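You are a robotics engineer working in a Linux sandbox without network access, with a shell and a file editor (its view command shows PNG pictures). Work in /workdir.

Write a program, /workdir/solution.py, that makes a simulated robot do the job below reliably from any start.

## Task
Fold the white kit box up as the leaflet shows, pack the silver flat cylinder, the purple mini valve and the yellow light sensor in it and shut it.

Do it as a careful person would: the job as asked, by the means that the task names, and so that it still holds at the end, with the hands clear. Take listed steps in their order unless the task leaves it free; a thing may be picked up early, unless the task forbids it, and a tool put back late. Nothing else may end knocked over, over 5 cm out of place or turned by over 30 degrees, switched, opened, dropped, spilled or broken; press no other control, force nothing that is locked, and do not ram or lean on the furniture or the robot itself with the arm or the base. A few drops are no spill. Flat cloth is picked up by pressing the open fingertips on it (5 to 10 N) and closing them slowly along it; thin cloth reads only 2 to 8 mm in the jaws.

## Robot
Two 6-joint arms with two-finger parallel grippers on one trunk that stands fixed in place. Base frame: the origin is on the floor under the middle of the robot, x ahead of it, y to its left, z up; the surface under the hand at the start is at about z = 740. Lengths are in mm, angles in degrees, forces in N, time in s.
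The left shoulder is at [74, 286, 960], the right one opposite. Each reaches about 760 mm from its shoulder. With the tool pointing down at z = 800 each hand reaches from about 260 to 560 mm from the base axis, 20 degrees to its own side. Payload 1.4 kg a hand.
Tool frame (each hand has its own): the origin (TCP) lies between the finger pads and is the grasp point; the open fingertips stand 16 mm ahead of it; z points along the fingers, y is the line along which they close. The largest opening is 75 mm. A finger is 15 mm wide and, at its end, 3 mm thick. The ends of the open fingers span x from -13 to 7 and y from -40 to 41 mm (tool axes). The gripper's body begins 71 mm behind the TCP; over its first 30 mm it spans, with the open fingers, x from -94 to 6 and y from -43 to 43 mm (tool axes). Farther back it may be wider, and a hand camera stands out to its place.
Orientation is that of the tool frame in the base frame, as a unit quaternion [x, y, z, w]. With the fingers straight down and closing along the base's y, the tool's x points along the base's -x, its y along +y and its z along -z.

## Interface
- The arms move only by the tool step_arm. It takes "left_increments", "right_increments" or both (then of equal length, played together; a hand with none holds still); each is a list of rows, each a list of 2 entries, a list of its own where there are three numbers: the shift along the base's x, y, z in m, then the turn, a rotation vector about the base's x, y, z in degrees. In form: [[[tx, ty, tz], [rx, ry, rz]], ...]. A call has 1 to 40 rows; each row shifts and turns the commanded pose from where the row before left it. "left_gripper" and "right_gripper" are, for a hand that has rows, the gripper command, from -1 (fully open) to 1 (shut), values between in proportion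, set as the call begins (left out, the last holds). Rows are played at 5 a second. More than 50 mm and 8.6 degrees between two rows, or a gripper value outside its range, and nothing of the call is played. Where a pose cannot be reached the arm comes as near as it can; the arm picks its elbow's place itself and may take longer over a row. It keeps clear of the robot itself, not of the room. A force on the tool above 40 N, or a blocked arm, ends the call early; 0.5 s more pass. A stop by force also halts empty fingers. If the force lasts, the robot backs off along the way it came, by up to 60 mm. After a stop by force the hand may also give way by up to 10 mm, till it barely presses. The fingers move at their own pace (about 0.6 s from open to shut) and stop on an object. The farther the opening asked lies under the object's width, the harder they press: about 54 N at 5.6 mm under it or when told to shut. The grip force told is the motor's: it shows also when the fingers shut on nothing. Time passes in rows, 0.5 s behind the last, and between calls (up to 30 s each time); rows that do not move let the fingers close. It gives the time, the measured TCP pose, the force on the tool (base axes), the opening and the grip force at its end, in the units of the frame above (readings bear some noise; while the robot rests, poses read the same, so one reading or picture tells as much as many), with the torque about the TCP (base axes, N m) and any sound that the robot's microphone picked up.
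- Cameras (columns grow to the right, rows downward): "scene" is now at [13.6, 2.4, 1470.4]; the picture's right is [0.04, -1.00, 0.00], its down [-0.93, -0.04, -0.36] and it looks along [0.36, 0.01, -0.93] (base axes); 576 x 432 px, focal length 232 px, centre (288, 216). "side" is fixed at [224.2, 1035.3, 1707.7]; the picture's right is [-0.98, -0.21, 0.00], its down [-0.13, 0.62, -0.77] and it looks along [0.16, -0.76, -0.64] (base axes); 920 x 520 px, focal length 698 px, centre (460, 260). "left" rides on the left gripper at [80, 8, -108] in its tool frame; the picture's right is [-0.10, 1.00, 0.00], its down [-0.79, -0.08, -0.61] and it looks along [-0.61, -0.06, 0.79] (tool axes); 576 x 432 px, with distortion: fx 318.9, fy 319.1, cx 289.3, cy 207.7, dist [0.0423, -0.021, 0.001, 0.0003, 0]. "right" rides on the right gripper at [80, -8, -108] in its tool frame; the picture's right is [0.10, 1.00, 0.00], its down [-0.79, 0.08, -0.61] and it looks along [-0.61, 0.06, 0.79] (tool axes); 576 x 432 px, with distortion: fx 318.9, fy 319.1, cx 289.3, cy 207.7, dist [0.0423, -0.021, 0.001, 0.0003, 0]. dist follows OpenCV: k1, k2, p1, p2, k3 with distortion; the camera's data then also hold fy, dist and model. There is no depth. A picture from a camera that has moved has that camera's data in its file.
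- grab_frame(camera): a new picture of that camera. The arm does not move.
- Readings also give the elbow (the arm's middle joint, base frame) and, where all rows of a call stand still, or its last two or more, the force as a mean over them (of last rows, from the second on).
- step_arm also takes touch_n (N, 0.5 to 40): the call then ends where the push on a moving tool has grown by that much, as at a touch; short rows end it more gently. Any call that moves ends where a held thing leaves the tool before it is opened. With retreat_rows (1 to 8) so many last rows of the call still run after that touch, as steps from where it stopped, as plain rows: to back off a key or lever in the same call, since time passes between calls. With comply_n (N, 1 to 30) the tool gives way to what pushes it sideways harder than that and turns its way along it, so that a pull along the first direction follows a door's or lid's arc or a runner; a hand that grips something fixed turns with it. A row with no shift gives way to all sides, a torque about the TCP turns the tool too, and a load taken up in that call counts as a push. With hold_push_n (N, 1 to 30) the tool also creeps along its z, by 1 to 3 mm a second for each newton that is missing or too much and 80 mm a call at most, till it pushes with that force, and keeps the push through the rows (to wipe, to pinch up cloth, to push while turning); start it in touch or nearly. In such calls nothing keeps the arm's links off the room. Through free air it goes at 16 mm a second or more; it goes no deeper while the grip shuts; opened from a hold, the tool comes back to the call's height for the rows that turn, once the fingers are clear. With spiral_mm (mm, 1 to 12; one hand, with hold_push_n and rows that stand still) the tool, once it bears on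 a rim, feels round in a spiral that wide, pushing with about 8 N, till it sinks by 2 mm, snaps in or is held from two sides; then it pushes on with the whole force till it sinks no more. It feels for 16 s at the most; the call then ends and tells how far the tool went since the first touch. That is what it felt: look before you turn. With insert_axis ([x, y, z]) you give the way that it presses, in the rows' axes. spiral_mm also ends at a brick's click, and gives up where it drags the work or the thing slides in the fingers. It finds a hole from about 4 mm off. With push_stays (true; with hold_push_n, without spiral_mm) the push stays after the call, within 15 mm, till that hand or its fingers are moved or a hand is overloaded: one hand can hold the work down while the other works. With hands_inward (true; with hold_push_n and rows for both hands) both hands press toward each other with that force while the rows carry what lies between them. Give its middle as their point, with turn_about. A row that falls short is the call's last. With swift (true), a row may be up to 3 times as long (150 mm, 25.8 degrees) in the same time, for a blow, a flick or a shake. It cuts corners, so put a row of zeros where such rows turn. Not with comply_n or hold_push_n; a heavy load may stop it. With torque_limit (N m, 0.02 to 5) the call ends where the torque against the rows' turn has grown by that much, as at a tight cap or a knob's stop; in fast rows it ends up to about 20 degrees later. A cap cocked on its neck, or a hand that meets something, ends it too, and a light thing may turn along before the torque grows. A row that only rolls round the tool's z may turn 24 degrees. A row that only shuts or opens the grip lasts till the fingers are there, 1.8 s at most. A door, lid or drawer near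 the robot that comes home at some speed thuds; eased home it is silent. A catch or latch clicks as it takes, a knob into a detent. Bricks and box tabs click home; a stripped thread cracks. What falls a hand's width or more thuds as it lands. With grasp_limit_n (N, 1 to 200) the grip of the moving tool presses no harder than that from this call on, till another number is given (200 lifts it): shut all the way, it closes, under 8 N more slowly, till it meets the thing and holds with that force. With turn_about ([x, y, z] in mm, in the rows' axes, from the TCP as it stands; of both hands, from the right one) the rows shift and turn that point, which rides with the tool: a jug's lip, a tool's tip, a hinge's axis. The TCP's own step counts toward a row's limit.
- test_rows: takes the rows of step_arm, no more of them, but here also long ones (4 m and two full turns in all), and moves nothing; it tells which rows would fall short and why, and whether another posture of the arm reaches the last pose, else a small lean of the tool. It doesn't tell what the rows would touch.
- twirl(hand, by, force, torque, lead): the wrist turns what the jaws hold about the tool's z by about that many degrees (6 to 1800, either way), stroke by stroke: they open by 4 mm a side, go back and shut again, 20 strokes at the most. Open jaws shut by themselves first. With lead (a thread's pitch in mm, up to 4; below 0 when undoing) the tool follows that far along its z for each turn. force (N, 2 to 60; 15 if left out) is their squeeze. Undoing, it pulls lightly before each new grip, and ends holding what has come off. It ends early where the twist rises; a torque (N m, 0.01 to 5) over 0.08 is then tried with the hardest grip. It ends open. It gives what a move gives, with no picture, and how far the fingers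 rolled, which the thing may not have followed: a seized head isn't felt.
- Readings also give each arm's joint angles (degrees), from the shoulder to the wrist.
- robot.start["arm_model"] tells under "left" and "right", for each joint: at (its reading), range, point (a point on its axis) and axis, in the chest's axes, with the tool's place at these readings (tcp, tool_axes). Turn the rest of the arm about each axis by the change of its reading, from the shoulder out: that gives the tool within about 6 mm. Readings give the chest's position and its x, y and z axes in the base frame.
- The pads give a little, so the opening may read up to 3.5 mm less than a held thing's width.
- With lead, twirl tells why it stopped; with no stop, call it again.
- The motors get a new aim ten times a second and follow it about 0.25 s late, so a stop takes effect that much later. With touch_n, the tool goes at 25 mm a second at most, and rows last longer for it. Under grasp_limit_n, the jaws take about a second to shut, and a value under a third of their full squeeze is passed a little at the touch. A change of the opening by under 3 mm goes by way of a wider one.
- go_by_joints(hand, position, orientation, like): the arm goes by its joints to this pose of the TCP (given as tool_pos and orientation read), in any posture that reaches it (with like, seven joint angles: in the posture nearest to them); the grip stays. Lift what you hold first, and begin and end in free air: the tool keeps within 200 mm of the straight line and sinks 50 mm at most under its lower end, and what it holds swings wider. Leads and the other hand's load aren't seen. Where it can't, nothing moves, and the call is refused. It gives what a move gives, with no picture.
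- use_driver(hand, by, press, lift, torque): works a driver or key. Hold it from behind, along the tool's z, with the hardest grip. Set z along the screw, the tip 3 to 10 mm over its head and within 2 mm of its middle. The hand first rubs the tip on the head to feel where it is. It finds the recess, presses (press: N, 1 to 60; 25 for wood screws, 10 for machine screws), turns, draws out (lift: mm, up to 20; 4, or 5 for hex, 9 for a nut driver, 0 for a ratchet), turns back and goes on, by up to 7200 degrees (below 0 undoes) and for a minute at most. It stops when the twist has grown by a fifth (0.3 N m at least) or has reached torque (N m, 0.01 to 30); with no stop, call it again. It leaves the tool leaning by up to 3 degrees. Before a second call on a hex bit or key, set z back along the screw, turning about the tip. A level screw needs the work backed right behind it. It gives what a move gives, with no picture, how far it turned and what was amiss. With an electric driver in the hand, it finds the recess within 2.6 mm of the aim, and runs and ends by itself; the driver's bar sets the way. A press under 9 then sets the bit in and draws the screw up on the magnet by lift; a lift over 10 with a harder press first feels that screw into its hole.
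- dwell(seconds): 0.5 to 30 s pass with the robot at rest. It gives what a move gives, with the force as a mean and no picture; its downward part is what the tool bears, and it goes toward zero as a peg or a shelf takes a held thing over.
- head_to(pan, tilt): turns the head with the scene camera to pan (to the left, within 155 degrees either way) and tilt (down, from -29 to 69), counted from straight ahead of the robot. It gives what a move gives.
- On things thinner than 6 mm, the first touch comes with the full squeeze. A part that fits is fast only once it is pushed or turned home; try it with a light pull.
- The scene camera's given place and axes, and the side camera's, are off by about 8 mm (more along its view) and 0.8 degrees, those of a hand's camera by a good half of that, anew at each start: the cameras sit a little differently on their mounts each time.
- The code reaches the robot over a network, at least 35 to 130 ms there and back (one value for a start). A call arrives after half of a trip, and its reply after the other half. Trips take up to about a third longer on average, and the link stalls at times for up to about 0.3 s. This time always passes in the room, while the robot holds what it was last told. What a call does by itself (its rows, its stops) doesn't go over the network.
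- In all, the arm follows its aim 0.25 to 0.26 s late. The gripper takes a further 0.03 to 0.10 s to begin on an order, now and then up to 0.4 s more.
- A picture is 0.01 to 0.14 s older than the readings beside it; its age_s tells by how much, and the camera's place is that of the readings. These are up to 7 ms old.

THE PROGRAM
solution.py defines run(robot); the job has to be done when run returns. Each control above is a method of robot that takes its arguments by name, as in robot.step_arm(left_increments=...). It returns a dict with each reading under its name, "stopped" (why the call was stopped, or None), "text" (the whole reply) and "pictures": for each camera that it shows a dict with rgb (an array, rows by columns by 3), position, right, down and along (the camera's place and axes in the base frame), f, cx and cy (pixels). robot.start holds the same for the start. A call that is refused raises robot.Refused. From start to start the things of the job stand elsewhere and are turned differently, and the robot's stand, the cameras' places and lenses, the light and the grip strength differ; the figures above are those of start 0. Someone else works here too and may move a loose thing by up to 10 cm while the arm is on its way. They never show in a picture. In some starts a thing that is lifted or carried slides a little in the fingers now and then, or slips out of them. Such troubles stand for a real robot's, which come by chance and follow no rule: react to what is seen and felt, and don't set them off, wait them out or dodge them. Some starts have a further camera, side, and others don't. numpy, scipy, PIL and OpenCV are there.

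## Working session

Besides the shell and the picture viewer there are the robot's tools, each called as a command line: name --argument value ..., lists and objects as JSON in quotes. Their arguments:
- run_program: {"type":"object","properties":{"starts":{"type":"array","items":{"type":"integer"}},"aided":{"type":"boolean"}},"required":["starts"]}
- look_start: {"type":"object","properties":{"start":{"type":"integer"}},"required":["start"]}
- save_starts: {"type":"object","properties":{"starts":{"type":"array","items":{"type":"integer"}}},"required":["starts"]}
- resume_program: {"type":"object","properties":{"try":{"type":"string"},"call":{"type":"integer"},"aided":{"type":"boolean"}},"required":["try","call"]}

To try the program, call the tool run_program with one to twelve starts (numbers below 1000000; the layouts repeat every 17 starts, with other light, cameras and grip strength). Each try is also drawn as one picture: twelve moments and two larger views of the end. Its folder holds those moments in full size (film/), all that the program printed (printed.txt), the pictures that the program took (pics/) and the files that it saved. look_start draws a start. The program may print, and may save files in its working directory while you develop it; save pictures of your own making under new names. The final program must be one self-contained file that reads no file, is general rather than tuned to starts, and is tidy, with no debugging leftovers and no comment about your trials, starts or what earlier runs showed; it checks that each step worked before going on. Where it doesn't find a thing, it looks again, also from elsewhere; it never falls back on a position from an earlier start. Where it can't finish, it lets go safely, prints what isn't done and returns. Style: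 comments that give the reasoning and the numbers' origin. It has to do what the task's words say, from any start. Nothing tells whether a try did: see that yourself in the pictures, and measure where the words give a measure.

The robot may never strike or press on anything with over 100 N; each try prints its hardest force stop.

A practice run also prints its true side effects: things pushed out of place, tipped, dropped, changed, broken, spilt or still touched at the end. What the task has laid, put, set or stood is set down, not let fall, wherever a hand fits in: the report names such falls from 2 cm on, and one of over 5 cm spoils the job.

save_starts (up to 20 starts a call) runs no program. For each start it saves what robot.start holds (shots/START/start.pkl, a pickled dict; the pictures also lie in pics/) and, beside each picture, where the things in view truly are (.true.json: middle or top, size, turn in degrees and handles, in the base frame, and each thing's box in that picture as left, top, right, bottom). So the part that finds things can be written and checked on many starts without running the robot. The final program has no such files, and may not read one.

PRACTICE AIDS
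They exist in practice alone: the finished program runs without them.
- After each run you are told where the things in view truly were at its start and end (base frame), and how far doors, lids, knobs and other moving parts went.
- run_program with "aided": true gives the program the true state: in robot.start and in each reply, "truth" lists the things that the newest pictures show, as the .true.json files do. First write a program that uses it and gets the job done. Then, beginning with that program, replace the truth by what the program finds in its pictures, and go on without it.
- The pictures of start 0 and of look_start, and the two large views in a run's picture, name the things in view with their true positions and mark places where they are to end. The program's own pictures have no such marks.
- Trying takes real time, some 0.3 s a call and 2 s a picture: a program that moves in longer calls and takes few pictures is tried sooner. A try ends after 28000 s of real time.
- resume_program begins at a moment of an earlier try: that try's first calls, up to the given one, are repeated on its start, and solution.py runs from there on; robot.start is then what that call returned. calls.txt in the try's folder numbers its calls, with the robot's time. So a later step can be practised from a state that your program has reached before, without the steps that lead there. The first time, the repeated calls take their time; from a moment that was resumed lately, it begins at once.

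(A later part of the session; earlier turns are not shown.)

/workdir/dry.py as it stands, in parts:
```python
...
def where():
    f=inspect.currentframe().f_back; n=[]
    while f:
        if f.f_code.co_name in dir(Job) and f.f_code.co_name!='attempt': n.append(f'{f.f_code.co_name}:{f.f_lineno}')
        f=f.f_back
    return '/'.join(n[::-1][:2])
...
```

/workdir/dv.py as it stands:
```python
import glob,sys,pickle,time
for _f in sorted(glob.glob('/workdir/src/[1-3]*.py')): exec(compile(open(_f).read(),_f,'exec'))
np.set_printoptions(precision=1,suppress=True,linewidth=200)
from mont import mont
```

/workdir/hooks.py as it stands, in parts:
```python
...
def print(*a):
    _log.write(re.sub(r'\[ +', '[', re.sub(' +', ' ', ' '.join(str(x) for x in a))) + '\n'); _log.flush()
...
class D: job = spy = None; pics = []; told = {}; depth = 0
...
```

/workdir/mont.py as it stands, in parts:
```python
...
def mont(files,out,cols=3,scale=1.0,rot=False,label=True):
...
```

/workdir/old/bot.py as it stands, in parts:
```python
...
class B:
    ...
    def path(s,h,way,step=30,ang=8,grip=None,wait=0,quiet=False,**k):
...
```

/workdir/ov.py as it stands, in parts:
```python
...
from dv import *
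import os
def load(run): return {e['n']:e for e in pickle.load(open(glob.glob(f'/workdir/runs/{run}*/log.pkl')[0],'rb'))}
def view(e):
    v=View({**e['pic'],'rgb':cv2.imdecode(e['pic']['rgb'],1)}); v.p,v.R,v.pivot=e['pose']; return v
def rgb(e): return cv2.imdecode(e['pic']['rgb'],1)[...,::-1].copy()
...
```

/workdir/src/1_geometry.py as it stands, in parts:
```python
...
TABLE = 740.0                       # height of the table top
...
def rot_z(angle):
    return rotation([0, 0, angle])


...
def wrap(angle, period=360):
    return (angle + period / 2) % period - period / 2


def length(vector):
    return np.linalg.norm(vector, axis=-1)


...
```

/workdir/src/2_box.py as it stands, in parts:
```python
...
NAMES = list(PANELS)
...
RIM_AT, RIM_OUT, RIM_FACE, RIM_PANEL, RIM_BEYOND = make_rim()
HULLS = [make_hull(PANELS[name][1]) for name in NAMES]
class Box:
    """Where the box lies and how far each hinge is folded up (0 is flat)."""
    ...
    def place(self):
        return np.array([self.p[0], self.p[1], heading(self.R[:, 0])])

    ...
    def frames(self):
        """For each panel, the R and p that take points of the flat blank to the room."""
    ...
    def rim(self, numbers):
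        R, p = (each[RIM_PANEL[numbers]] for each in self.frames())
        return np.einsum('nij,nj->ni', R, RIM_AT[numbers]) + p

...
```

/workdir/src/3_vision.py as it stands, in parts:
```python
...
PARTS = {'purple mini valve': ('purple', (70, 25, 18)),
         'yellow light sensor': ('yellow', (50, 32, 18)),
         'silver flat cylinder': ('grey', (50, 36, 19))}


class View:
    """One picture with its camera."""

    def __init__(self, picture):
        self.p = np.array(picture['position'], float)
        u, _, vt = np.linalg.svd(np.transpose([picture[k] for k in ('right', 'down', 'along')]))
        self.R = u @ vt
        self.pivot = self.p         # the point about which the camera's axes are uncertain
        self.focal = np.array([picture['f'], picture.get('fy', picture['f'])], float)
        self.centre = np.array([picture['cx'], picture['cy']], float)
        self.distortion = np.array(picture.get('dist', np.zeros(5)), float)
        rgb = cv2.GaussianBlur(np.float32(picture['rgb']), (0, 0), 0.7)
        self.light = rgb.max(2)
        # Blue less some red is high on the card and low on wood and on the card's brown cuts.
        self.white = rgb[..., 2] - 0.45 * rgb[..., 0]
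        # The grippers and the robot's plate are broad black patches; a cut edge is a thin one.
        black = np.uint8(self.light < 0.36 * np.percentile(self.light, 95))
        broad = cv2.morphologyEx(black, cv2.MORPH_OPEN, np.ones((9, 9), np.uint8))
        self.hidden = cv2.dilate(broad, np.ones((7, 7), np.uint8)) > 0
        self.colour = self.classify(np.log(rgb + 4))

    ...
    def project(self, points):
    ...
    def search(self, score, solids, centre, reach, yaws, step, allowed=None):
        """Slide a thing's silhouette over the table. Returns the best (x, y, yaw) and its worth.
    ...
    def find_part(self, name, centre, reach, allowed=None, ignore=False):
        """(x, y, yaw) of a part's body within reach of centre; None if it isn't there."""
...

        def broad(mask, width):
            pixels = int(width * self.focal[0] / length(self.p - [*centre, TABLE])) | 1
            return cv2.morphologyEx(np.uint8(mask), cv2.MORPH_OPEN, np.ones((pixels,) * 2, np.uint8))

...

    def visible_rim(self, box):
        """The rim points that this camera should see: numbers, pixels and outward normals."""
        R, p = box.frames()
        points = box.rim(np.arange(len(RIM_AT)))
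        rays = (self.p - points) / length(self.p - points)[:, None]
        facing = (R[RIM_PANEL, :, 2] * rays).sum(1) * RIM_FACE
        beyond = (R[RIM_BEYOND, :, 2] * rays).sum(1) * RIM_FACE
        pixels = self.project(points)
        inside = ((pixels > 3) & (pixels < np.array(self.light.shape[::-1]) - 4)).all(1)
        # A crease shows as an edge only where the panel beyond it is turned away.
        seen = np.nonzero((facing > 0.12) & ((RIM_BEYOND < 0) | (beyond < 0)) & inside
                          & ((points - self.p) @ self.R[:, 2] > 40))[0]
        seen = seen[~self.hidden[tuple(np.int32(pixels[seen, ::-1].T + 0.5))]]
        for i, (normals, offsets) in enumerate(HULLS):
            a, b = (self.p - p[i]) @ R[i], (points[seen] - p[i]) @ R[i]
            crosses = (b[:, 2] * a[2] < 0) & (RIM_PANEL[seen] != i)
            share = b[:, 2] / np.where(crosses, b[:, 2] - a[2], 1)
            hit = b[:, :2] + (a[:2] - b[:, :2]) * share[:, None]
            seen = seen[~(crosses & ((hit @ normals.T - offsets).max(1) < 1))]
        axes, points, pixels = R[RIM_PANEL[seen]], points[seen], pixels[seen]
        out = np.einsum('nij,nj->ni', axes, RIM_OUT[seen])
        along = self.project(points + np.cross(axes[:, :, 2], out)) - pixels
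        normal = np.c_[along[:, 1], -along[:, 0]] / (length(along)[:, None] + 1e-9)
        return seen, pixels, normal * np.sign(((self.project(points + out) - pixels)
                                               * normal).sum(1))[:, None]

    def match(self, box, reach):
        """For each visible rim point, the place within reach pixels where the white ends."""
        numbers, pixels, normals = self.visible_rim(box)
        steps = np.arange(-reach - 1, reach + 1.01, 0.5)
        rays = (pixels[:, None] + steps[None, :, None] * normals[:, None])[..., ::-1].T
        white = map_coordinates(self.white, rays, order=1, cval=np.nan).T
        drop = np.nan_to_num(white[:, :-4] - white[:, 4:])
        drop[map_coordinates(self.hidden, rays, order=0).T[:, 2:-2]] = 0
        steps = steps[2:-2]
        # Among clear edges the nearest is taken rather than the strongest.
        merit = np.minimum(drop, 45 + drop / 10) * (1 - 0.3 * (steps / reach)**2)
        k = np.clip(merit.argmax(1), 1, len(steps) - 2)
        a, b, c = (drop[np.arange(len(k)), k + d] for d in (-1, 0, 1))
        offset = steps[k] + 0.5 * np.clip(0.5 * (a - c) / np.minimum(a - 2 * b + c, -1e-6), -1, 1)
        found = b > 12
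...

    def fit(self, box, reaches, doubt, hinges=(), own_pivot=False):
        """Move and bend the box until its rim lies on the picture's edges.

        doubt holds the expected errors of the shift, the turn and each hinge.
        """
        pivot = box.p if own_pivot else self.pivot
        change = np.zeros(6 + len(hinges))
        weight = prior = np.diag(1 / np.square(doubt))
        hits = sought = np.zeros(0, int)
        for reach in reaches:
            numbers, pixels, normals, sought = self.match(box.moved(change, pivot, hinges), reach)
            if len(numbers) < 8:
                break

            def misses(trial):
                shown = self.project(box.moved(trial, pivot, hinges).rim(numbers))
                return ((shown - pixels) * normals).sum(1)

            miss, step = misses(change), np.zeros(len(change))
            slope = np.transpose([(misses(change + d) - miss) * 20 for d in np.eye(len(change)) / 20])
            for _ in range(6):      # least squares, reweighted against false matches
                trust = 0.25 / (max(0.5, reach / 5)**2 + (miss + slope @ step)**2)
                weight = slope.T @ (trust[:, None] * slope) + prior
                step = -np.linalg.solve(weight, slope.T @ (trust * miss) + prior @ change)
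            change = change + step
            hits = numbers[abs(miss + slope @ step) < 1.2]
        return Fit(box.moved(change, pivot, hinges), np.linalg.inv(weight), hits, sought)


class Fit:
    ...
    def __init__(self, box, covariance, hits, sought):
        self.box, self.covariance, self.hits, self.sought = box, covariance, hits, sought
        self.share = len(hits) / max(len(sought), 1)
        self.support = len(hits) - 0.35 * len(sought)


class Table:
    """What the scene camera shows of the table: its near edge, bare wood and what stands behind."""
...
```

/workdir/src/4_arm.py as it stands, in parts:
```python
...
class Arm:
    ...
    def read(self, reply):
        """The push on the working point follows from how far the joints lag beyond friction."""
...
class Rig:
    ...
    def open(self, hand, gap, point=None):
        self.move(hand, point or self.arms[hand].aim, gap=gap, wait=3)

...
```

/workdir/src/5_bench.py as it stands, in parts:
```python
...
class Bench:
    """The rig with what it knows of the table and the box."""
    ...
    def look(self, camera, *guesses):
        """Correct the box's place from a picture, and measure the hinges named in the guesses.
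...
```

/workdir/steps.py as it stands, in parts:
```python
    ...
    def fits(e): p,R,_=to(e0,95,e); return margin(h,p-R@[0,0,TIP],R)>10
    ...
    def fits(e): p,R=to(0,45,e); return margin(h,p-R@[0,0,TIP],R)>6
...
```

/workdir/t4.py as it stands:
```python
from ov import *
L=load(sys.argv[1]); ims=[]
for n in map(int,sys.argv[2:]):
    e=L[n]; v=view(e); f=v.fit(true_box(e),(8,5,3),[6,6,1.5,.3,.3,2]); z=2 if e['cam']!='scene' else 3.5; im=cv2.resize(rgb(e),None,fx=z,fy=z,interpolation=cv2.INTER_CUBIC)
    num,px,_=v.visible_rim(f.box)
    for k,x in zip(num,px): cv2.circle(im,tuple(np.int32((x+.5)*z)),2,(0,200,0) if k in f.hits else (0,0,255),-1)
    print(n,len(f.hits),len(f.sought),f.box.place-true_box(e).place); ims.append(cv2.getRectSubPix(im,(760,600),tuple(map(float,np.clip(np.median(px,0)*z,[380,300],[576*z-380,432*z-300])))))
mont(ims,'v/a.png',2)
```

View /workdir/v/a.png

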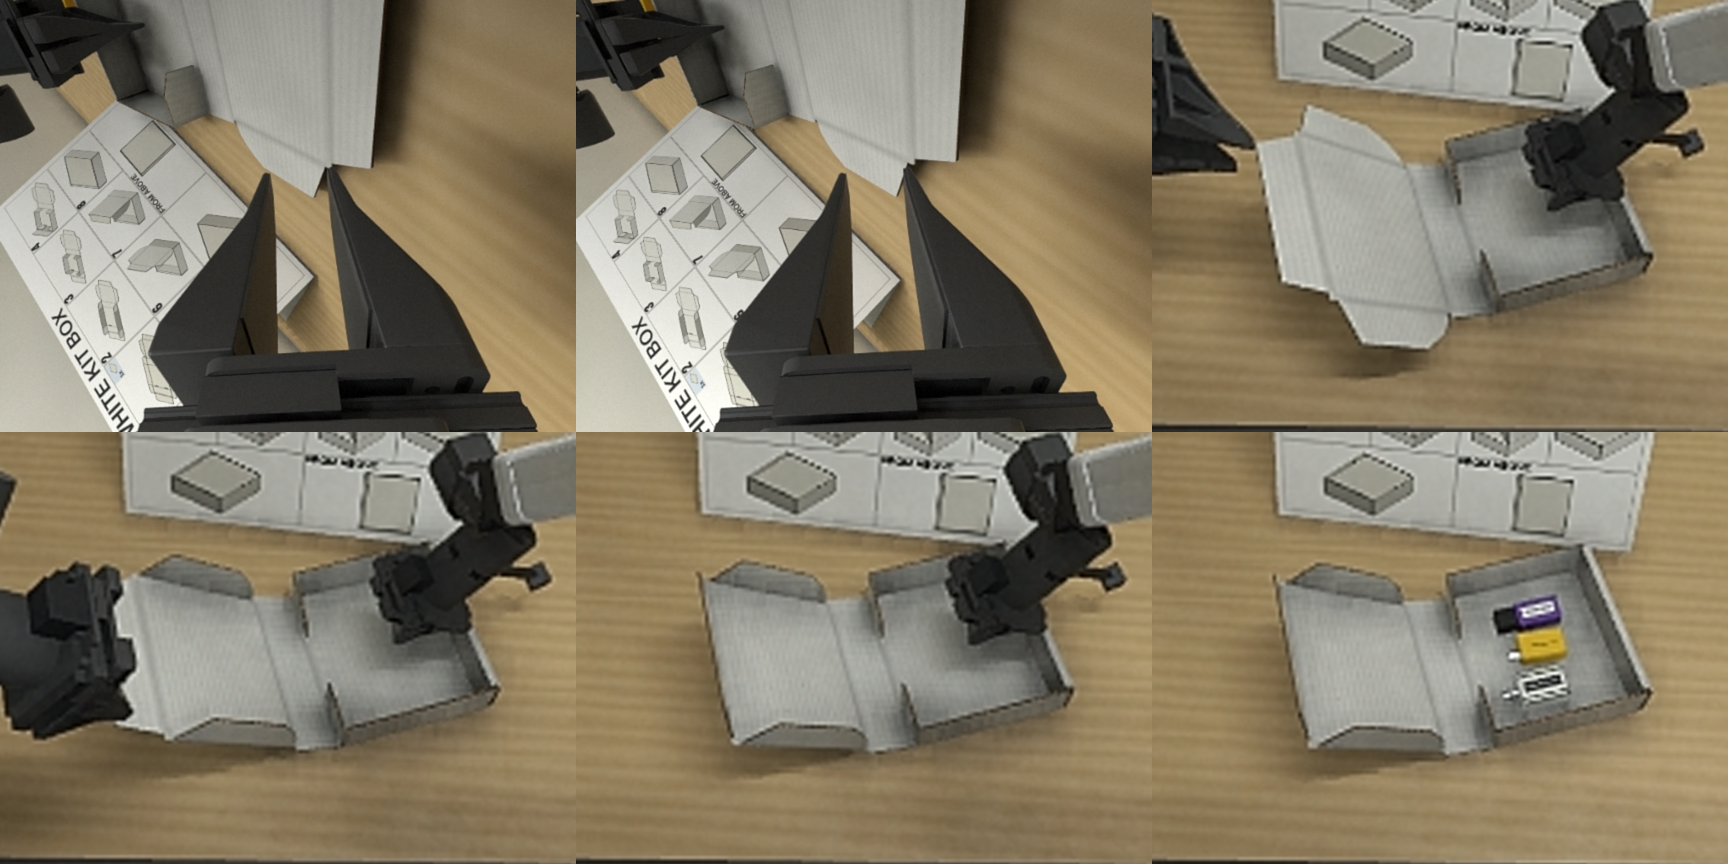

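```bash
cd /workdir; cat > ev.py <<'E'
"""ev.py [filter]: replay the logged looks with the present vision; prints the wrong ones"""
from ov import *
from multiprocessing import Pool
exec(open('/workdir/src/4_arm.py').read()); exec(open('/workdir/src/5_bench.py').read())
FRONT=[dict(zip(('front','top','inner'),a)) for a in eval(os.environ.get('FRONT','((13,0,0),(25,45,1),(43,43,1),(55,55,20),(90,80,99))'))]
def cases(runs):
    for run in runs:
        known={}
        for n,e in load(run).items():
            known.update({k:v for k,v in e['truth'].items() if k in NAMES})
            if 'guesses' in e and 'box' in e['truth']:
                g=e['guesses']; hs={k for x in g for k in x}; g=FRONT if 'inner' in hs else g
                ang={**e['box'][1],**{k:v for k,v in e['truth'].items() if k in NAMES and k not in hs}}
                yield run,n,e,g,ang,{k:e['truth'].get(k) for k in hs}
def one(c):
    run,n,e,g,ang,true=c; v=view(e); b=Bench.__new__(Bench); b.box=Box(*e['box'][0],ang); b.scene=lambda:v
    class R: picture=staticmethod(lambda cam:v)
    b.rig=R; t=time.time(); fits=[]; real=View.fit
    def fit(s,*a,**k): fits.append(real(s,*a,**k)); return fits[-1]
    v.fit=lambda *a,**k:fit(v,*a,**k)
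    try: b.look(e['cam'],*g); note=''
    except Setback: note='SETBACK'
    f=max(fits,key=lambda f:f.support); err=max([abs(f.box.angle[k]-x) for k,x in true.items() if x is not None],default=0); d=f.box.place-e['truth']['box'][:3]
    rivals=[x.support for x in fits if max([abs(x.box.angle[k]-f.box.angle[k]) for k in true],default=0)>12]
    return err,d,time.time()-t,f'{run[:3]}_{run[9:]} {n} {e["tag"][:12]} {e["cam"][0]} {d.round()} '+' '.join(f'{k}={f.box.angle[k]:.0f}({x})' for k,x in sorted(true.items()))+f' {len(f.hits)}/{len(f.sought)} s{f.support:.0f} rival {max(rivals,default=-99):.0f} {note}'
if __name__=='__main__':
    runs=os.environ.get('RUNS','055_start9 061_start9 061_start11 062_start9 062_start11').split(); flt=sys.argv[1] if sys.argv[1:] else ''
    C=[c for c in cases(runs) if flt in c[2]['tag']]
    with Pool(2) as P: out=P.map(one,C)
    for err,d,t,s in out:
        if err>float(os.environ.get('TOL',5)) or 'SETBACK' in s or os.environ.get('ALL'): print(s)
    E=np.array([o[0] for o in out]); print(len(E),'looks; err>3:',(E>3).sum(),'>5:',(E>5).sum(),'>12:',(E>12).sum(),'place rms',np.sqrt(np.mean([o[1]**2 for o in out],0)),'s/look',np.mean([o[2] for o in out]).round(2))
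E
export OMP_NUM_THREADS=1; time python3 ev.py | tail -1; cp -r src /tmp/src_before_vision
```

```text
122 looks; err>3: 32 >5: 27 >12: 23 place rms [2.2 2.8 0.6] s/look 0.1
real	0m9.510s
user	0m16.029s
sys	0m0.846s
```

```bash
cd /workdir; python3 - <<'E'
s=open('src/3_vision.py').read()
a=s.index("    def visible_rim(self, box):"); b=s.index("    def fit(self, box")
s=s[:a]+'''    def visible_rim(self, box):
        """The rim points at which this camera should see white end: their numbers, their pixels
        and normals that point away from the white."""
        R, p = box.frames()
        points = box.rim(np.arange(len(RIM_AT)))
        rays = (self.p - points) / length(self.p - points)[:, None]
        up = R[RIM_PANEL, :, 2] * RIM_FACE[:, None]
        out = np.einsum('nij,nj->ni', R[RIM_PANEL], RIM_OUT)
        face = (up * rays).sum(1) > P.face
        cut = (RIM_BEYOND < 0) & ((out * rays).sum(1) > P.cut)
        # A crease shows as an edge only where the panel beyond it is turned away.
        ends = (RIM_BEYOND < 0) | ((R[RIM_BEYOND, :, 2] * rays).sum(1) * RIM_FACE < 0)
        pixels = self.project(points)
        inside = ((pixels > 3) & (pixels < np.array(self.light.shape[::-1]) - 4)).all(1)
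        seen = np.nonzero((face & ends | cut) & inside & ((points - self.p) @ self.R[:, 2] > 40))[0]
        seen = seen[~self.hidden[tuple(np.int32(pixels[seen, ::-1].T + 0.5))]]
        covered, backed = np.zeros((2, len(seen)), bool)
        for i, (normals, offsets) in enumerate(HULLS):
            a, b = (self.p - p[i]) @ R[i], (points[seen] - p[i]) @ R[i]
            share = a[2] / (a[2] - b[:, 2] + 1e-9)
            hit = a[:2] + (b[:, :2] - a[:2]) * share[:, None]
            meets = ((hit @ normals.T - offsets).max(1) < 1) & (RIM_PANEL[seen] != i) & (share > 0)
            covered |= meets & (share < 1)
            backed |= meets & (share > 1) & (RIM_BEYOND[seen] != i)
        # A brown cut stands out against card on either side; a white face against the table.
        seen = seen[~covered & np.where(backed, cut[seen], face[seen])]
        points, pixels, up, out = points[seen], pixels[seen], up[seen], out[seen]
        along = self.project(points + np.cross(up, out)) - pixels
        normal = np.c_[along[:, 1], -along[:, 0]] / (length(along)[:, None] + 1e-9)
        away = self.project(points + np.where(cut[seen, None], -up, out)) - pixels
        return seen, pixels, normal * np.sign((away * normal).sum(1))[:, None]

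    def match(self, box, reach):
        """For each visible rim point, the place within reach pixels where the white ends."""
        numbers, pixels, normals = self.visible_rim(box)
        steps = np.arange(-reach - 1, reach + 1.01, 0.5)
        rays = (pixels[:, None] + steps[None, :, None] * normals[:, None])[..., ::-1].T
        white = map_coordinates(self.white, rays, order=1, cval=np.nan).T
        drop = np.nan_to_num(white[:, :-4] - white[:, 4:])
        drop[map_coordinates(self.hidden, rays, order=0).T[:, 2:-2]] = 0
        steps = steps[2:-2]
        # Among clear edges the nearest is taken rather than the strongest.
        merit = np.minimum(drop, P.sat + drop / 10) * (1 - 0.3 * (steps / reach)**2)
        k = np.clip(merit.argmax(1), 1, len(steps) - 2)
        a, b, c = (drop[np.arange(len(k)), k + d] for d in (-1, 0, 1))
        offset = steps[k] + 0.5 * np.clip(0.5 * (a - c) / np.minimum(a - 2 * b + c, -1e-6), -1, 1)
        found = b > P.thr
        return numbers[found], (pixels + offset[:, None] * normals)[found], normals[found], numbers

'''+s[b:]
s=s.replace("self.white = rgb[..., 2] - 0.45 * rgb[..., 0]","self.white = (rgb[..., 2] - P.k * rgb[..., 0]) / (cv2.blur(self.light, (11, 11)) + 20)")
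s=s.replace("0.35 * len(sought)","P.c * len(sought)")
s=s.replace("class View:","import os\nclass P: face, cut, k, sat, thr, c = 0.12, 0.2, 0.5, 0.2, 0.05, 0.35\nfor _kv in os.environ.get('P', '').split(): setattr(P, _kv.split('=')[0], float(_kv.split('=')[1]))\nclass View:")
open('src/3_vision.py','w').write(s)
E
export OMP_NUM_THREADS=1; python3 ev.py | cut -c1-170; for p in thr=0.035 thr=0.07 k=0.35 k=0.7 c=0.5 c=0.2 sat=0.12; do echo -n "$p "; P=$p python3 ev.py | tail -1; done
```

```text
061_9 250 fold_ear/loo r [-2. -1. -1.] front ear-=1(91) side-=89(88) 142/177 s80 rival -99 
061_9 260 fold_ear/loo r [-0. -2. -1.] front ear-=93(93) side-=89(77) 220/361 s94 rival 65 
061_9 318 fold_ear/loo l [-2. -2. -0.] back ear-=-17(-15) side-=86(77) 127/197 s58 rival -99 
061_11 178 fold_side/ov r [7. 4. 0.] side+=71(82) 201/241 s117 rival -99 
062_9 413 raise_lid/lo s [-1. -2. -0.] back=3(0) flap=-8(1) lid=10(None) 323/439 s169 rival 27 
062_11 383 roll_front/l r [ 2.  2. -0.] front=42(24) inner=4(19) top=46(69) 143/237 s60 rival 42 
062_11 400 roll_front/l r [3. 3. 0.] front=15(12) inner=-1(33) top=-1(147) 158/247 s72 rival 69 
062_11 420 roll_front/l r [3. 2. 0.] front=13(11) inner=1(32) top=2(148) 154/244 s69 rival 67 
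122 looks; err>3: 10 >5: 8 >12: 4 place rms [2.2 2.7 0.6] s/look 0.08
thr=0.035 122 looks; err>3: 13 >5: 8 >12: 5 place rms [2.2 2.7 0.6] s/look 0.07
thr=0.07 122 looks; err>3: 11 >5: 11 >12: 8 place rms [2.2 2.7 0.6] s/look 0.08
k=0.35 122 looks; err>3: 15 >5: 12 >12: 5 place rms [2.2 2.7 0.6] s/look 0.07
k=0.7 122 looks; err>3: 9 >5: 8 >12: 7 place rms [2.2 2.6 0.6] s/look 0.06
c=0.5 122 looks; err>3: 10 >5: 8 >12: 4 place rms [2.2 2.7 0.6] s/look 0.07
c=0.2 122 looks; err>3: 10 >5: 8 >12: 4 place rms [2.2 2.7 0.6] s/look 0.07
sat=0.12 122 looks; err>3: 10 >5: 8 >12: 5 place rms [2.2 2.7 0.6] s/look 0.06
```

```bash
cd /workdir; python3 - <<'E'
s=open('ev.py').read()
s=s.replace("g=FRONT if 'inner' in hs else g\n","g=FRONT if 'inner' in hs else g\n                if os.environ.get('GRID') and hs: g=grid(hs,e)\n")
s=s.replace("def cases(","""def grid(hs,e):
    cur=e['box'][1]; G={}
    for k in hs:
        if 'ear' in k: G[k]=range(-12,110,17)
        elif 'side' in k: G[k]=(cur[k],cur[k]-14) if len(hs)>1 else range(0,100,14)
        elif 'wing' in k: G[k]=range(0,100,22)
        elif k=='front': G[k]=(0,14,28,43,60,75,90)
        elif k=='top': G[k]=(0,45,80)
        elif k=='inner': G[k]=(0,25,99)
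        elif k=='back': G[k]=(0,12,24,36)
        elif k=='lid': G[k]=(0,10,22)
        elif k=='flap': G[k]=(-18,5,28,52)
    return [dict(zip(G,x)) for x in product(*G.values())]
def cases(""")
s=s.replace("return err,d,time","return (99 if 0 else err),d,f.support-max(rivals,default=-99),time").replace("for err,d,t,s in out:","for err,d,m,t,s in out:").replace("or 'SETBACK' in s","or m<float(os.environ.get('M',-1)) or 'SETBACK' in s").replace("np.mean([o[2] for o in out])","np.mean([o[3] for o in out])")
open('ev.py','w').write(s)
E
export OMP_NUM_THREADS=1; GRID=1 M=12 python3 ev.py | cut -c1-170; Z=1.3 python3 t4.py 061_start9 260 318
```

```text
055_9 326 raise_front/ r [-2. -3. -0.] front=44(43) inner=-1(1) top=43(42) 192/234 s110 rival 98 
055_9 351 roll_front/l r [ 1.  0. -1.] front=85(90) inner=25(98) top=79(81) 131/156 s76 rival 75 
055_9 370 roll_front/l r [ 0. -1. -1.] front=77(90) inner=25(98) top=80(81) 129/152 s76 rival 75 
055_9 391 roll_front/l r [ 0.  0. -1.] front=86(90) inner=99(99) top=80(80) 133/153 s79 rival 79 
055_9 412 roll_front/l r [-2. -0. -1.] front=80(90) inner=99(99) top=0(80) 124/156 s69 rival 68 
061_9 238 fold_ear/loo r [-3. -1. -0.] front ear-=-16(-15) side-=89(88) 137/156 s82 rival 72 
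061_9 250 fold_ear/loo r [-1. -1. -1.] front ear-=90(91) side-=88(88) 154/179 s91 rival 80 
061_9 260 fold_ear/loo r [-0. -2. -1.] front ear-=92(93) side-=77(77) 230/274 s134 rival 126 
061_9 318 fold_ear/loo l [-1. -2. -0.] back ear-=-14(-15) side-=76(77) 130/153 s76 rival 65 
061_9 378 roll_front/l r [-1. -2. -1.] front=30(24) inner=31(1) top=10(45) 214/241 s130 rival 125 
061_9 396 roll_front/l r [-1. -3. -1.] front=25(24) inner=14(1) top=32(45) 198/215 s123 rival 121 
061_9 414 roll_front/l r [-1. -2. -1.] front=26(24) inner=-1(1) top=44(45) 197/214 s122 rival 122 
061_9 433 roll_front/l r [-1. -2. -1.] front=26(24) inner=-1(1) top=44(44) 197/215 s122 rival 122 
062_9 247 fold_ear/loo r [-3.  0.  0.] front ear-=-8(-14) side-=88(88) 127/152 s74 rival 63 
062_9 343 raise_front/ r [-2. -2. -1.] front=42(42) inner=-18(1) top=60(44) 202/241 s118 rival 117 
062_9 413 raise_lid/lo s [-1. -1. -0.] back=6(0) flap=15(1) lid=4(None) 337/439 s183 rival 172 
062_9 424 raise_lid/lo s [-2. -1. -0.] back=30(26) flap=-13(-20) lid=15(None) 336/438 s183 rival 155 
062_9 435 fold_wing/lo s [-1. -0.  1.] back=29(27) flap=-11(-20) lid=18(None) wing+=91(None) 337/438 s184 rival 158 
062_9 449 fold_wing/lo s [-1. -1.  0.] back=23(26) flap=-1(-20) lid=18(None) wing-=91(None) 350/491 s178 rival 176 
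062_11 297 fold_ear/loo l [2. 3. 1.] back ear+=90(91) side+=86(87) 149/162 s92 rival 81 
062_11 344 raise_front/ r [ 3.  3. -0.] front=30(41) inner=23(0) top=45(43) 192/233 s110 rival 105 
062_11 383 roll_front/l r [ 3.  3. -0.] front=24(24) inner=1(19) top=85(69) 181/214 s106 rival 105 
062_11 400 roll_front/l r [3. 3. 0.] front=13(12) inner=99(33) top=80(147) 197/228 s117 rival 109 
062_11 420 roll_front/l r [3. 3. 0.] front=12(11) inner=99(32) top=80(148) 197/226 s118 rival 108 
122 looks; err>3: 17 >5: 15 >12: 12 place rms [2.2 2.6 0.6] s/look 0.55
260 225 269 [ 0.1 -2.5 -1. ]
318 128 153 [-1.5 -1.9 -0.4]
```

View /workdir/v/a.png

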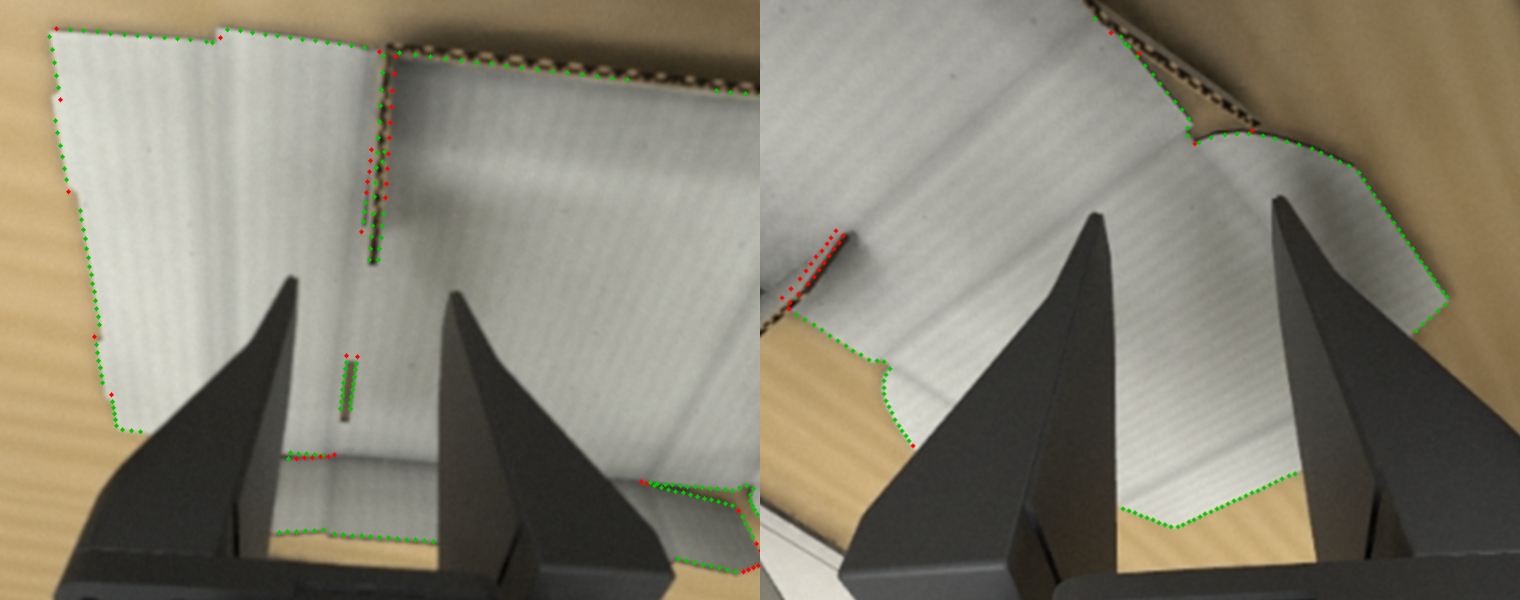

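```bash
cd /workdir; cat t3.py | head -30; ls shots | tr '\n' ' '; cat > /tmp/e.py <<'E'
import sys; sys.path.insert(0,'/workdir')
from ov import *
L=load('062_start9'); ims=[]; print([(n,e['cam'][0]) for n,e in L.items() if n>464])
for n in (518,538,513):
    e=L[n]; v=view(e); ims.append(rgb(e))
for n in (518,538,513):
    v=view(L[n]); c=v.colour; ims.append(np.uint8(c['wood'][...,None]*[60,140,200]+c['card'][...,None]*[255,255,255]+(c['grey']&~c['black'])[...,None]*[120,120,120]+c['purple'][...,None]*[200,0,140]))
mont(ims,'v/a.png',3)
E
python3 /tmp/e.py
```

```text
import sys; sys.argv=['',6]
from dry import *
job.begin(); job.box=Box(404,-103,16)
pl=WHERE['silver flat cylinder']; print(pl); p=np.r_[pl[:2],TABLE+4.5]
for turn in(0,180):
  for tilt in (-38,-30,-20,-10,0,10,20):
    R=tool(pl[2]+turn,tilt); o=[]
    for at in(p,p+25*UP,hover(p,R)):
        P=hand_points(60)@R.T+at-TIP*R[:,2]; q=inverse('left',at-TIP*R[:,2],R); o+=[round(joint_room('left',at,R)),round(TB.clearance(P)),round(P[:,2].min()-TABLE),'|']
    print(turn,tilt,*o,q)
0 1 10 11 12 13 14 15 16 2 3 4 5 6 7 8 9 [(467, 's'), (469, 'r'), (490, 'r'), (493, 's'), (495, 'r'), (513, 'r'), (516, 's'), (518, 'l'), (520, 'l'), (538, 'l'), (543, 's'), (544, 's'), (546, 'l'), (549, 'l'), (552, 's'), (554, 'l'), (557, 'l'), (560, 's'), (561, 's'), (562, 's'), (563, 's'), (564, 's'), (565, 's'), (566, 's')]
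```

View /workdir/v/a.png

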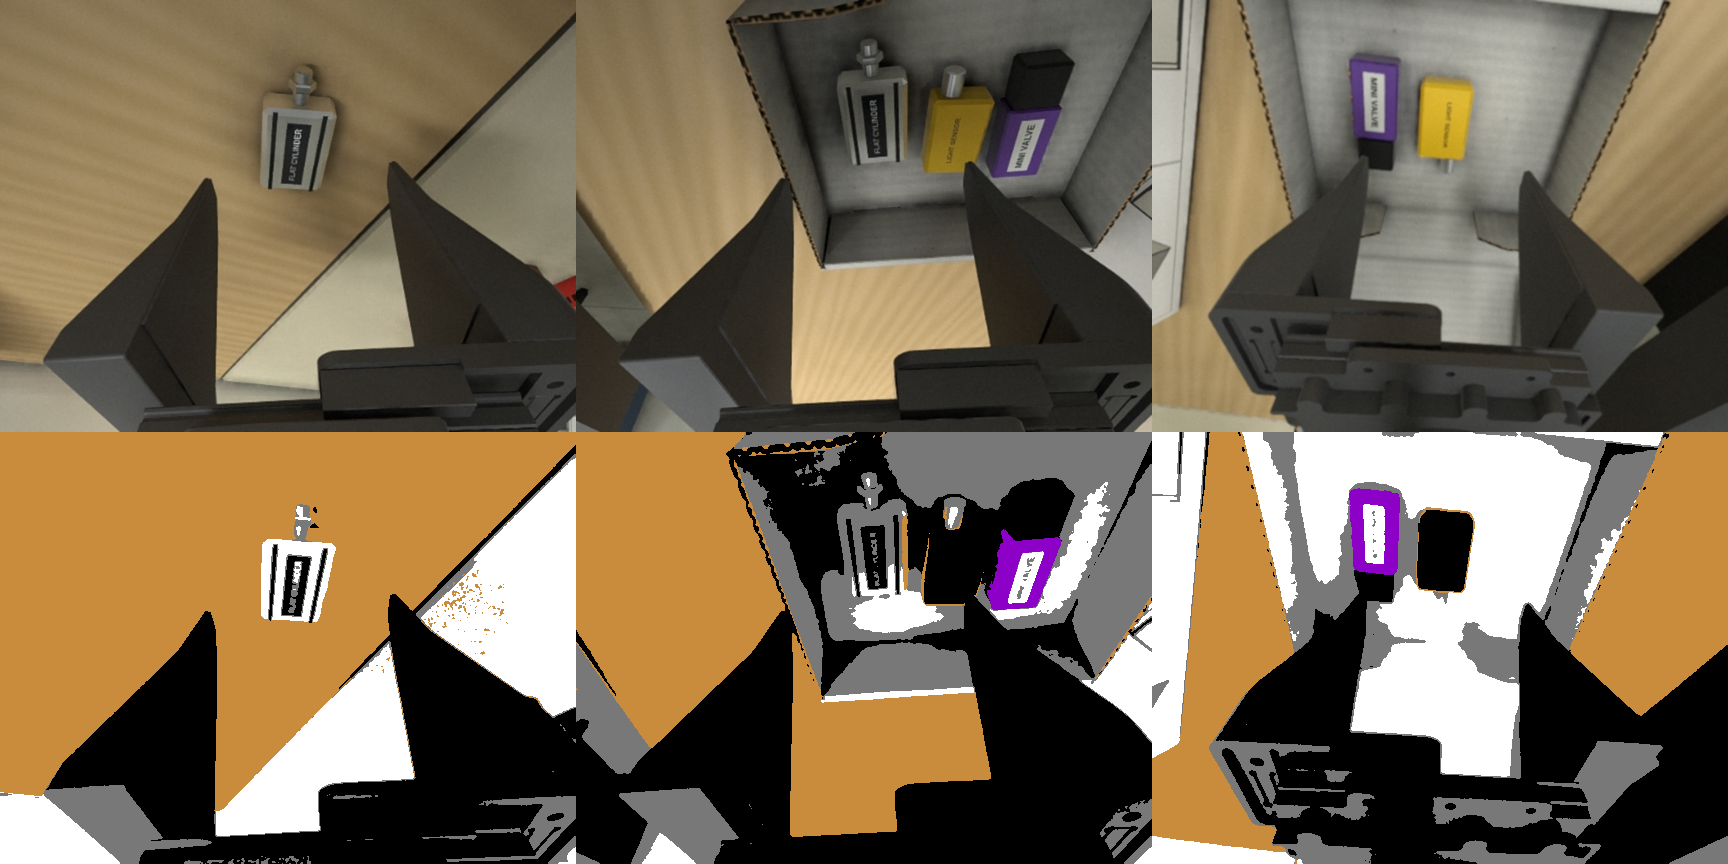

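```bash
cd /workdir; python3 - <<'E'
s=open('src/3_vision.py').read()
a=s.index("        def broad(mask, width):"); b=s.index("    def visible_rim(self, box):")
s=s[:a]+'''        def filtered(mask, how, width):
            pixels = int(width * self.focal[0] / length(self.p - [*centre, TABLE])) | 1
            kernel = cv2.getStructuringElement(cv2.MORPH_ELLIPSE, (max(pixels, 3),) * 2)
            return cv2.morphologyEx(np.uint8(mask), how, kernel) > 0

        foreign = np.any([c[k] for k in ('wood', 'yellow', 'purple') if k != colour], 0)
        if colour == 'metal':
            # Metal is as grey as card in the shade, but its black grooves lie under 10 mm apart.
            contrast = cv2.morphologyEx(np.log(self.light + 4), cv2.MORPH_GRADIENT, np.ones((3, 3)))
            own = filtered(contrast > P.con, cv2.MORPH_CLOSE, P.gap) & ~foreign
            score = 1.3 * own - 0.3 - 0.7 * foreign
        else:
            # The valve's black coil and its label count toward its silhouette; the robot doesn't.
            own = c[colour]
            coil = c['black'] & ~filtered(c['black'], cv2.MORPH_OPEN, 36)
            score = 1.0 * (filtered(own, cv2.MORPH_CLOSE, 16) | coil & (colour == 'purple')) - foreign
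        score = score * np.logical_not(ignore)
        solid = np.array(list(product((-0.5, 0.5), (-0.5, 0.5), (0, 1)))) * size
        # Its own colour picks the part out; the whole silhouette then gives its place.
        rough, worth = self.search(score + 2 * own * (colour != 'metal'), [solid], centre, reach,
                                   range(0, 180, 15), 3, allowed)
        self.worth = worth
        if worth < (0.5 if colour == 'metal' else 1.0):
            return None
        return self.search(score, [solid], rough[:2], 18, rough[2] + np.arange(-24, 25, 3), 1)[0]

'''+s[b:]
s=s.replace("('grey', (50, 36, 19))","('metal', (50, 36, 19))").replace("class P: face,","class P: con, gap = 0.2, 10; face,")
open('src/3_vision.py','w').write(s)
E
cat > evp.py <<'E'
"""evp.py: part finder on the saved starts and the logged pictures"""
from ov import *
from multiprocessing import Pool
import json
def cases():
    for st in range(17):
        d=pickle.load(open(f'shots/{st}/start.pkl','rb')); T={t['name']:t for t in (lambda j:j if isinstance(j,list) else j['things'])(json.load(open(glob.glob(f'shots/{st}/pics/*scene*.true.json')[0])))}
        for name in PARTS:
            if name in T: yield f'shot{st}',d['pictures']['scene'],None,name,np.r_[T[name]['centre'][:2],T[name]['yaw']],60
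    for run in os.environ.get('RUNS','055_start9 061_start11 062_start9 062_start11').split():
        for n,e in load(run).items():
            if not any(k in e['tag'] for k in ('pack','clear_the')) or (run=='062_start9' and n>545): continue
            for name in PARTS:
                t=e['truth'].get(name.split()[-1])
                if t and (e['cam']=='scene' or length(view(e).project(np.r_[t[:2],750.])-[288,130])<110): yield f'{run} {n}{e["cam"][0]}',e,1,name,np.array(t[:3],float),750 if e['cam']=='scene' else 110
def one(c):
    tag,e,logged,name,t,reach=c; v=view(e) if logged else View(e); allowed=None; centre=t[:2]+[15,-10]
    if reach==750:
        tb=Table(v,Box(*e['box'][0])); allowed=lambda x,y:tb.inside(x,y)>5; centre=np.array([450.,0])
    p=v.find_part(name,centre,reach,allowed); w=getattr(v,'worth',0)
    if p is None: return tag,name,None,w
    d=(p[:2]-t[:2])@rot_z(t[2])[:2,:2]; return tag,name,np.r_[d,wrap(p[2]-t[2],180)],w
if __name__=='__main__':
    with Pool(2) as Q: out=Q.map(one,list(cases()))
    for name in PARTS:
        for kind in ('shot','s','h'):
            o=[x for x in out if x[1]==name and (kind=='shot')==x[0].startswith('shot') and (kind=='shot' or (kind=='s')==x[0].endswith('s'))]; D=np.array([x[2] for x in o if x[2] is not None])
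            print(name[-6:],kind,len(o),'median',np.median(D,0),'sd',D.std(0),'worth min/med',np.round([min(x[3] for x in o),np.median([x[3] for x in o])],2).tolist(),*[f'[{x[0]} {x[2]}]' for x in o if x[2] is None or length(x[2][:2])>32 or abs(x[2][2])>22])
E
export OMP_NUM_THREADS=1; time python3 evp.py
```

```text
 valve shot 17 median [-5.6 -1.   0.5] sd [6.  9.1 2.9] worth min/med [0.1899999976158142, 1.5199999809265137] [shot5 None] [shot6 None] [shot8 None]
 valve s 14 median [-4.6 -2.5  0. ] sd [ 7.5 10.9  2.6] worth min/med [1.71, 1.92]
 valve h 5 median [-1.   0.3  1. ] sd [2.9 3.8 1.9] worth min/med [1.690000057220459, 2.1700000762939453]
sensor shot 17 median [-6.4  5.7 -1.5] sd [9.2 8.2 5. ] worth min/med [0.8799999952316284, 2.609999895095825] [shot4 None] [shot15 [-34.    0.8  -7. ]]
sensor s 14 median [-8.5  0.3 -2.5] sd [9.5 5.1 7.4] worth min/med [1.81, 2.76]
sensor h 7 median [ 2.5  1.7 -4. ] sd [6.5 2.6 1.9] worth min/med [2.309999942779541, 2.9700000286102295]
linder shot 17 median [-3.1  5.  -5.5] sd [ 7.3 21.9 18.7] worth min/med [0.23999999463558197, 0.9399999976158142] [shot0 None] [shot3 [-4.5 71.3 16. ]] [shot7 [ -6.6  24.3 -26. ]] [shot8 [ -0.6 -27.2  29. ]] [shot11 [  7.1  -3.2 -29. ]] [shot12 [-1.2 14.  30. ]] [shot16 [ -0.6   8.2 -27. ]]
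linder s 14 median [-20.8   1.   11. ] sd [ 7.4  5.7 16.9] worth min/med [0.85, 1.05] [061_start11 28s [-24.   -0.4  29. ]] [061_start11 46s [-25.   -0.1  38. ]] [062_start11 28s [-19.6   0.4  23. ]] [062_start11 47s [-20.6   0.7  23. ]]
linder h 7 median [-6.3  5.  -5. ] sd [ 6.8  4.9 28.9] worth min/med [0.7699999809265137, 1.0299999713897705] [062_start9 538l [-22.7  -7.4 -84. ]]
real	0m8.632s
user	0m12.850s
sys	0m1.384s
```

```bash
cd /workdir; cat > /tmp/e.py <<'E'
import sys; sys.path.insert(0,'/workdir')
from ov import *
ims=[]; real=View.search
def search(s,score,*a,**k): s.score=score; return real(s,score,*a,**k)
View.search=search
for run,n in (('062_start9',538),('062_start9',518),('062_start9',543),('062_start11',28)):
    e=load(run)[n]; v=view(e); t=e['truth']['cylinder']; p=v.find_part('silver flat cylinder',np.array(t[:2],float),60)
    z=1.6 if e['cam']!='scene' else 7
    for im in (rgb(e),np.uint8(np.dstack([v.score]*3)*120+125)):
        im=cv2.resize(im,None,fx=z,fy=z,interpolation=cv2.INTER_CUBIC)
        for pl,col in ((t,(0,0,255)),(p,(0,200,0))):
            P=np.array([[25,18,19],[25,-18,19],[-25,-18,19],[-25,18,19]])@rot_z(pl[2]).T+[pl[0],pl[1],740]; cv2.polylines(im,[np.int32((v.project(P)+.5)*z)],True,col,1)
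        ims.append(cv2.getRectSubPix(im,(380,380),tuple(map(float,v.project(np.r_[t[:2],750.])*z))))
mont(ims,'v/a.png',4)
E
python3 /tmp/e.py; python3 -c "
import json,glob
j=json.load(open(glob.glob('/workdir/shots/0/pics/*scene*.true.json')[0])); j=j if isinstance(j,list) else j['things']
for t in j:
    if 'kit' not in t['name']: print(t)"
```

```text
{'name': 'silver flat cylinder', 'centre': [525.0, 406.0, 749.0], 'size': [68.0, 36.0, 19.0], 'yaw': 67.0, 'tilt': 0, 'foot_top_z': [740.0, 759.0], 'box': [181, 156, 193, 163]}
{'name': 'purple mini valve', 'centre': [571.0, -339.0, 749.0], 'size': [72.0, 28.0, 18.0], 'yaw': -53.0, 'tilt': 0, 'foot_top_z': [740.0, 758.0], 'box': [375, 144, 395, 160]}
{'name': 'yellow light sensor', 'centre': [548.0, -484.0, 749.0], 'size': [63.0, 32.0, 18.0], 'yaw': 134.0, 'tilt': 0, 'foot_top_z': [740.0, 758.0], 'box': [418, 150, 435, 165]}
```

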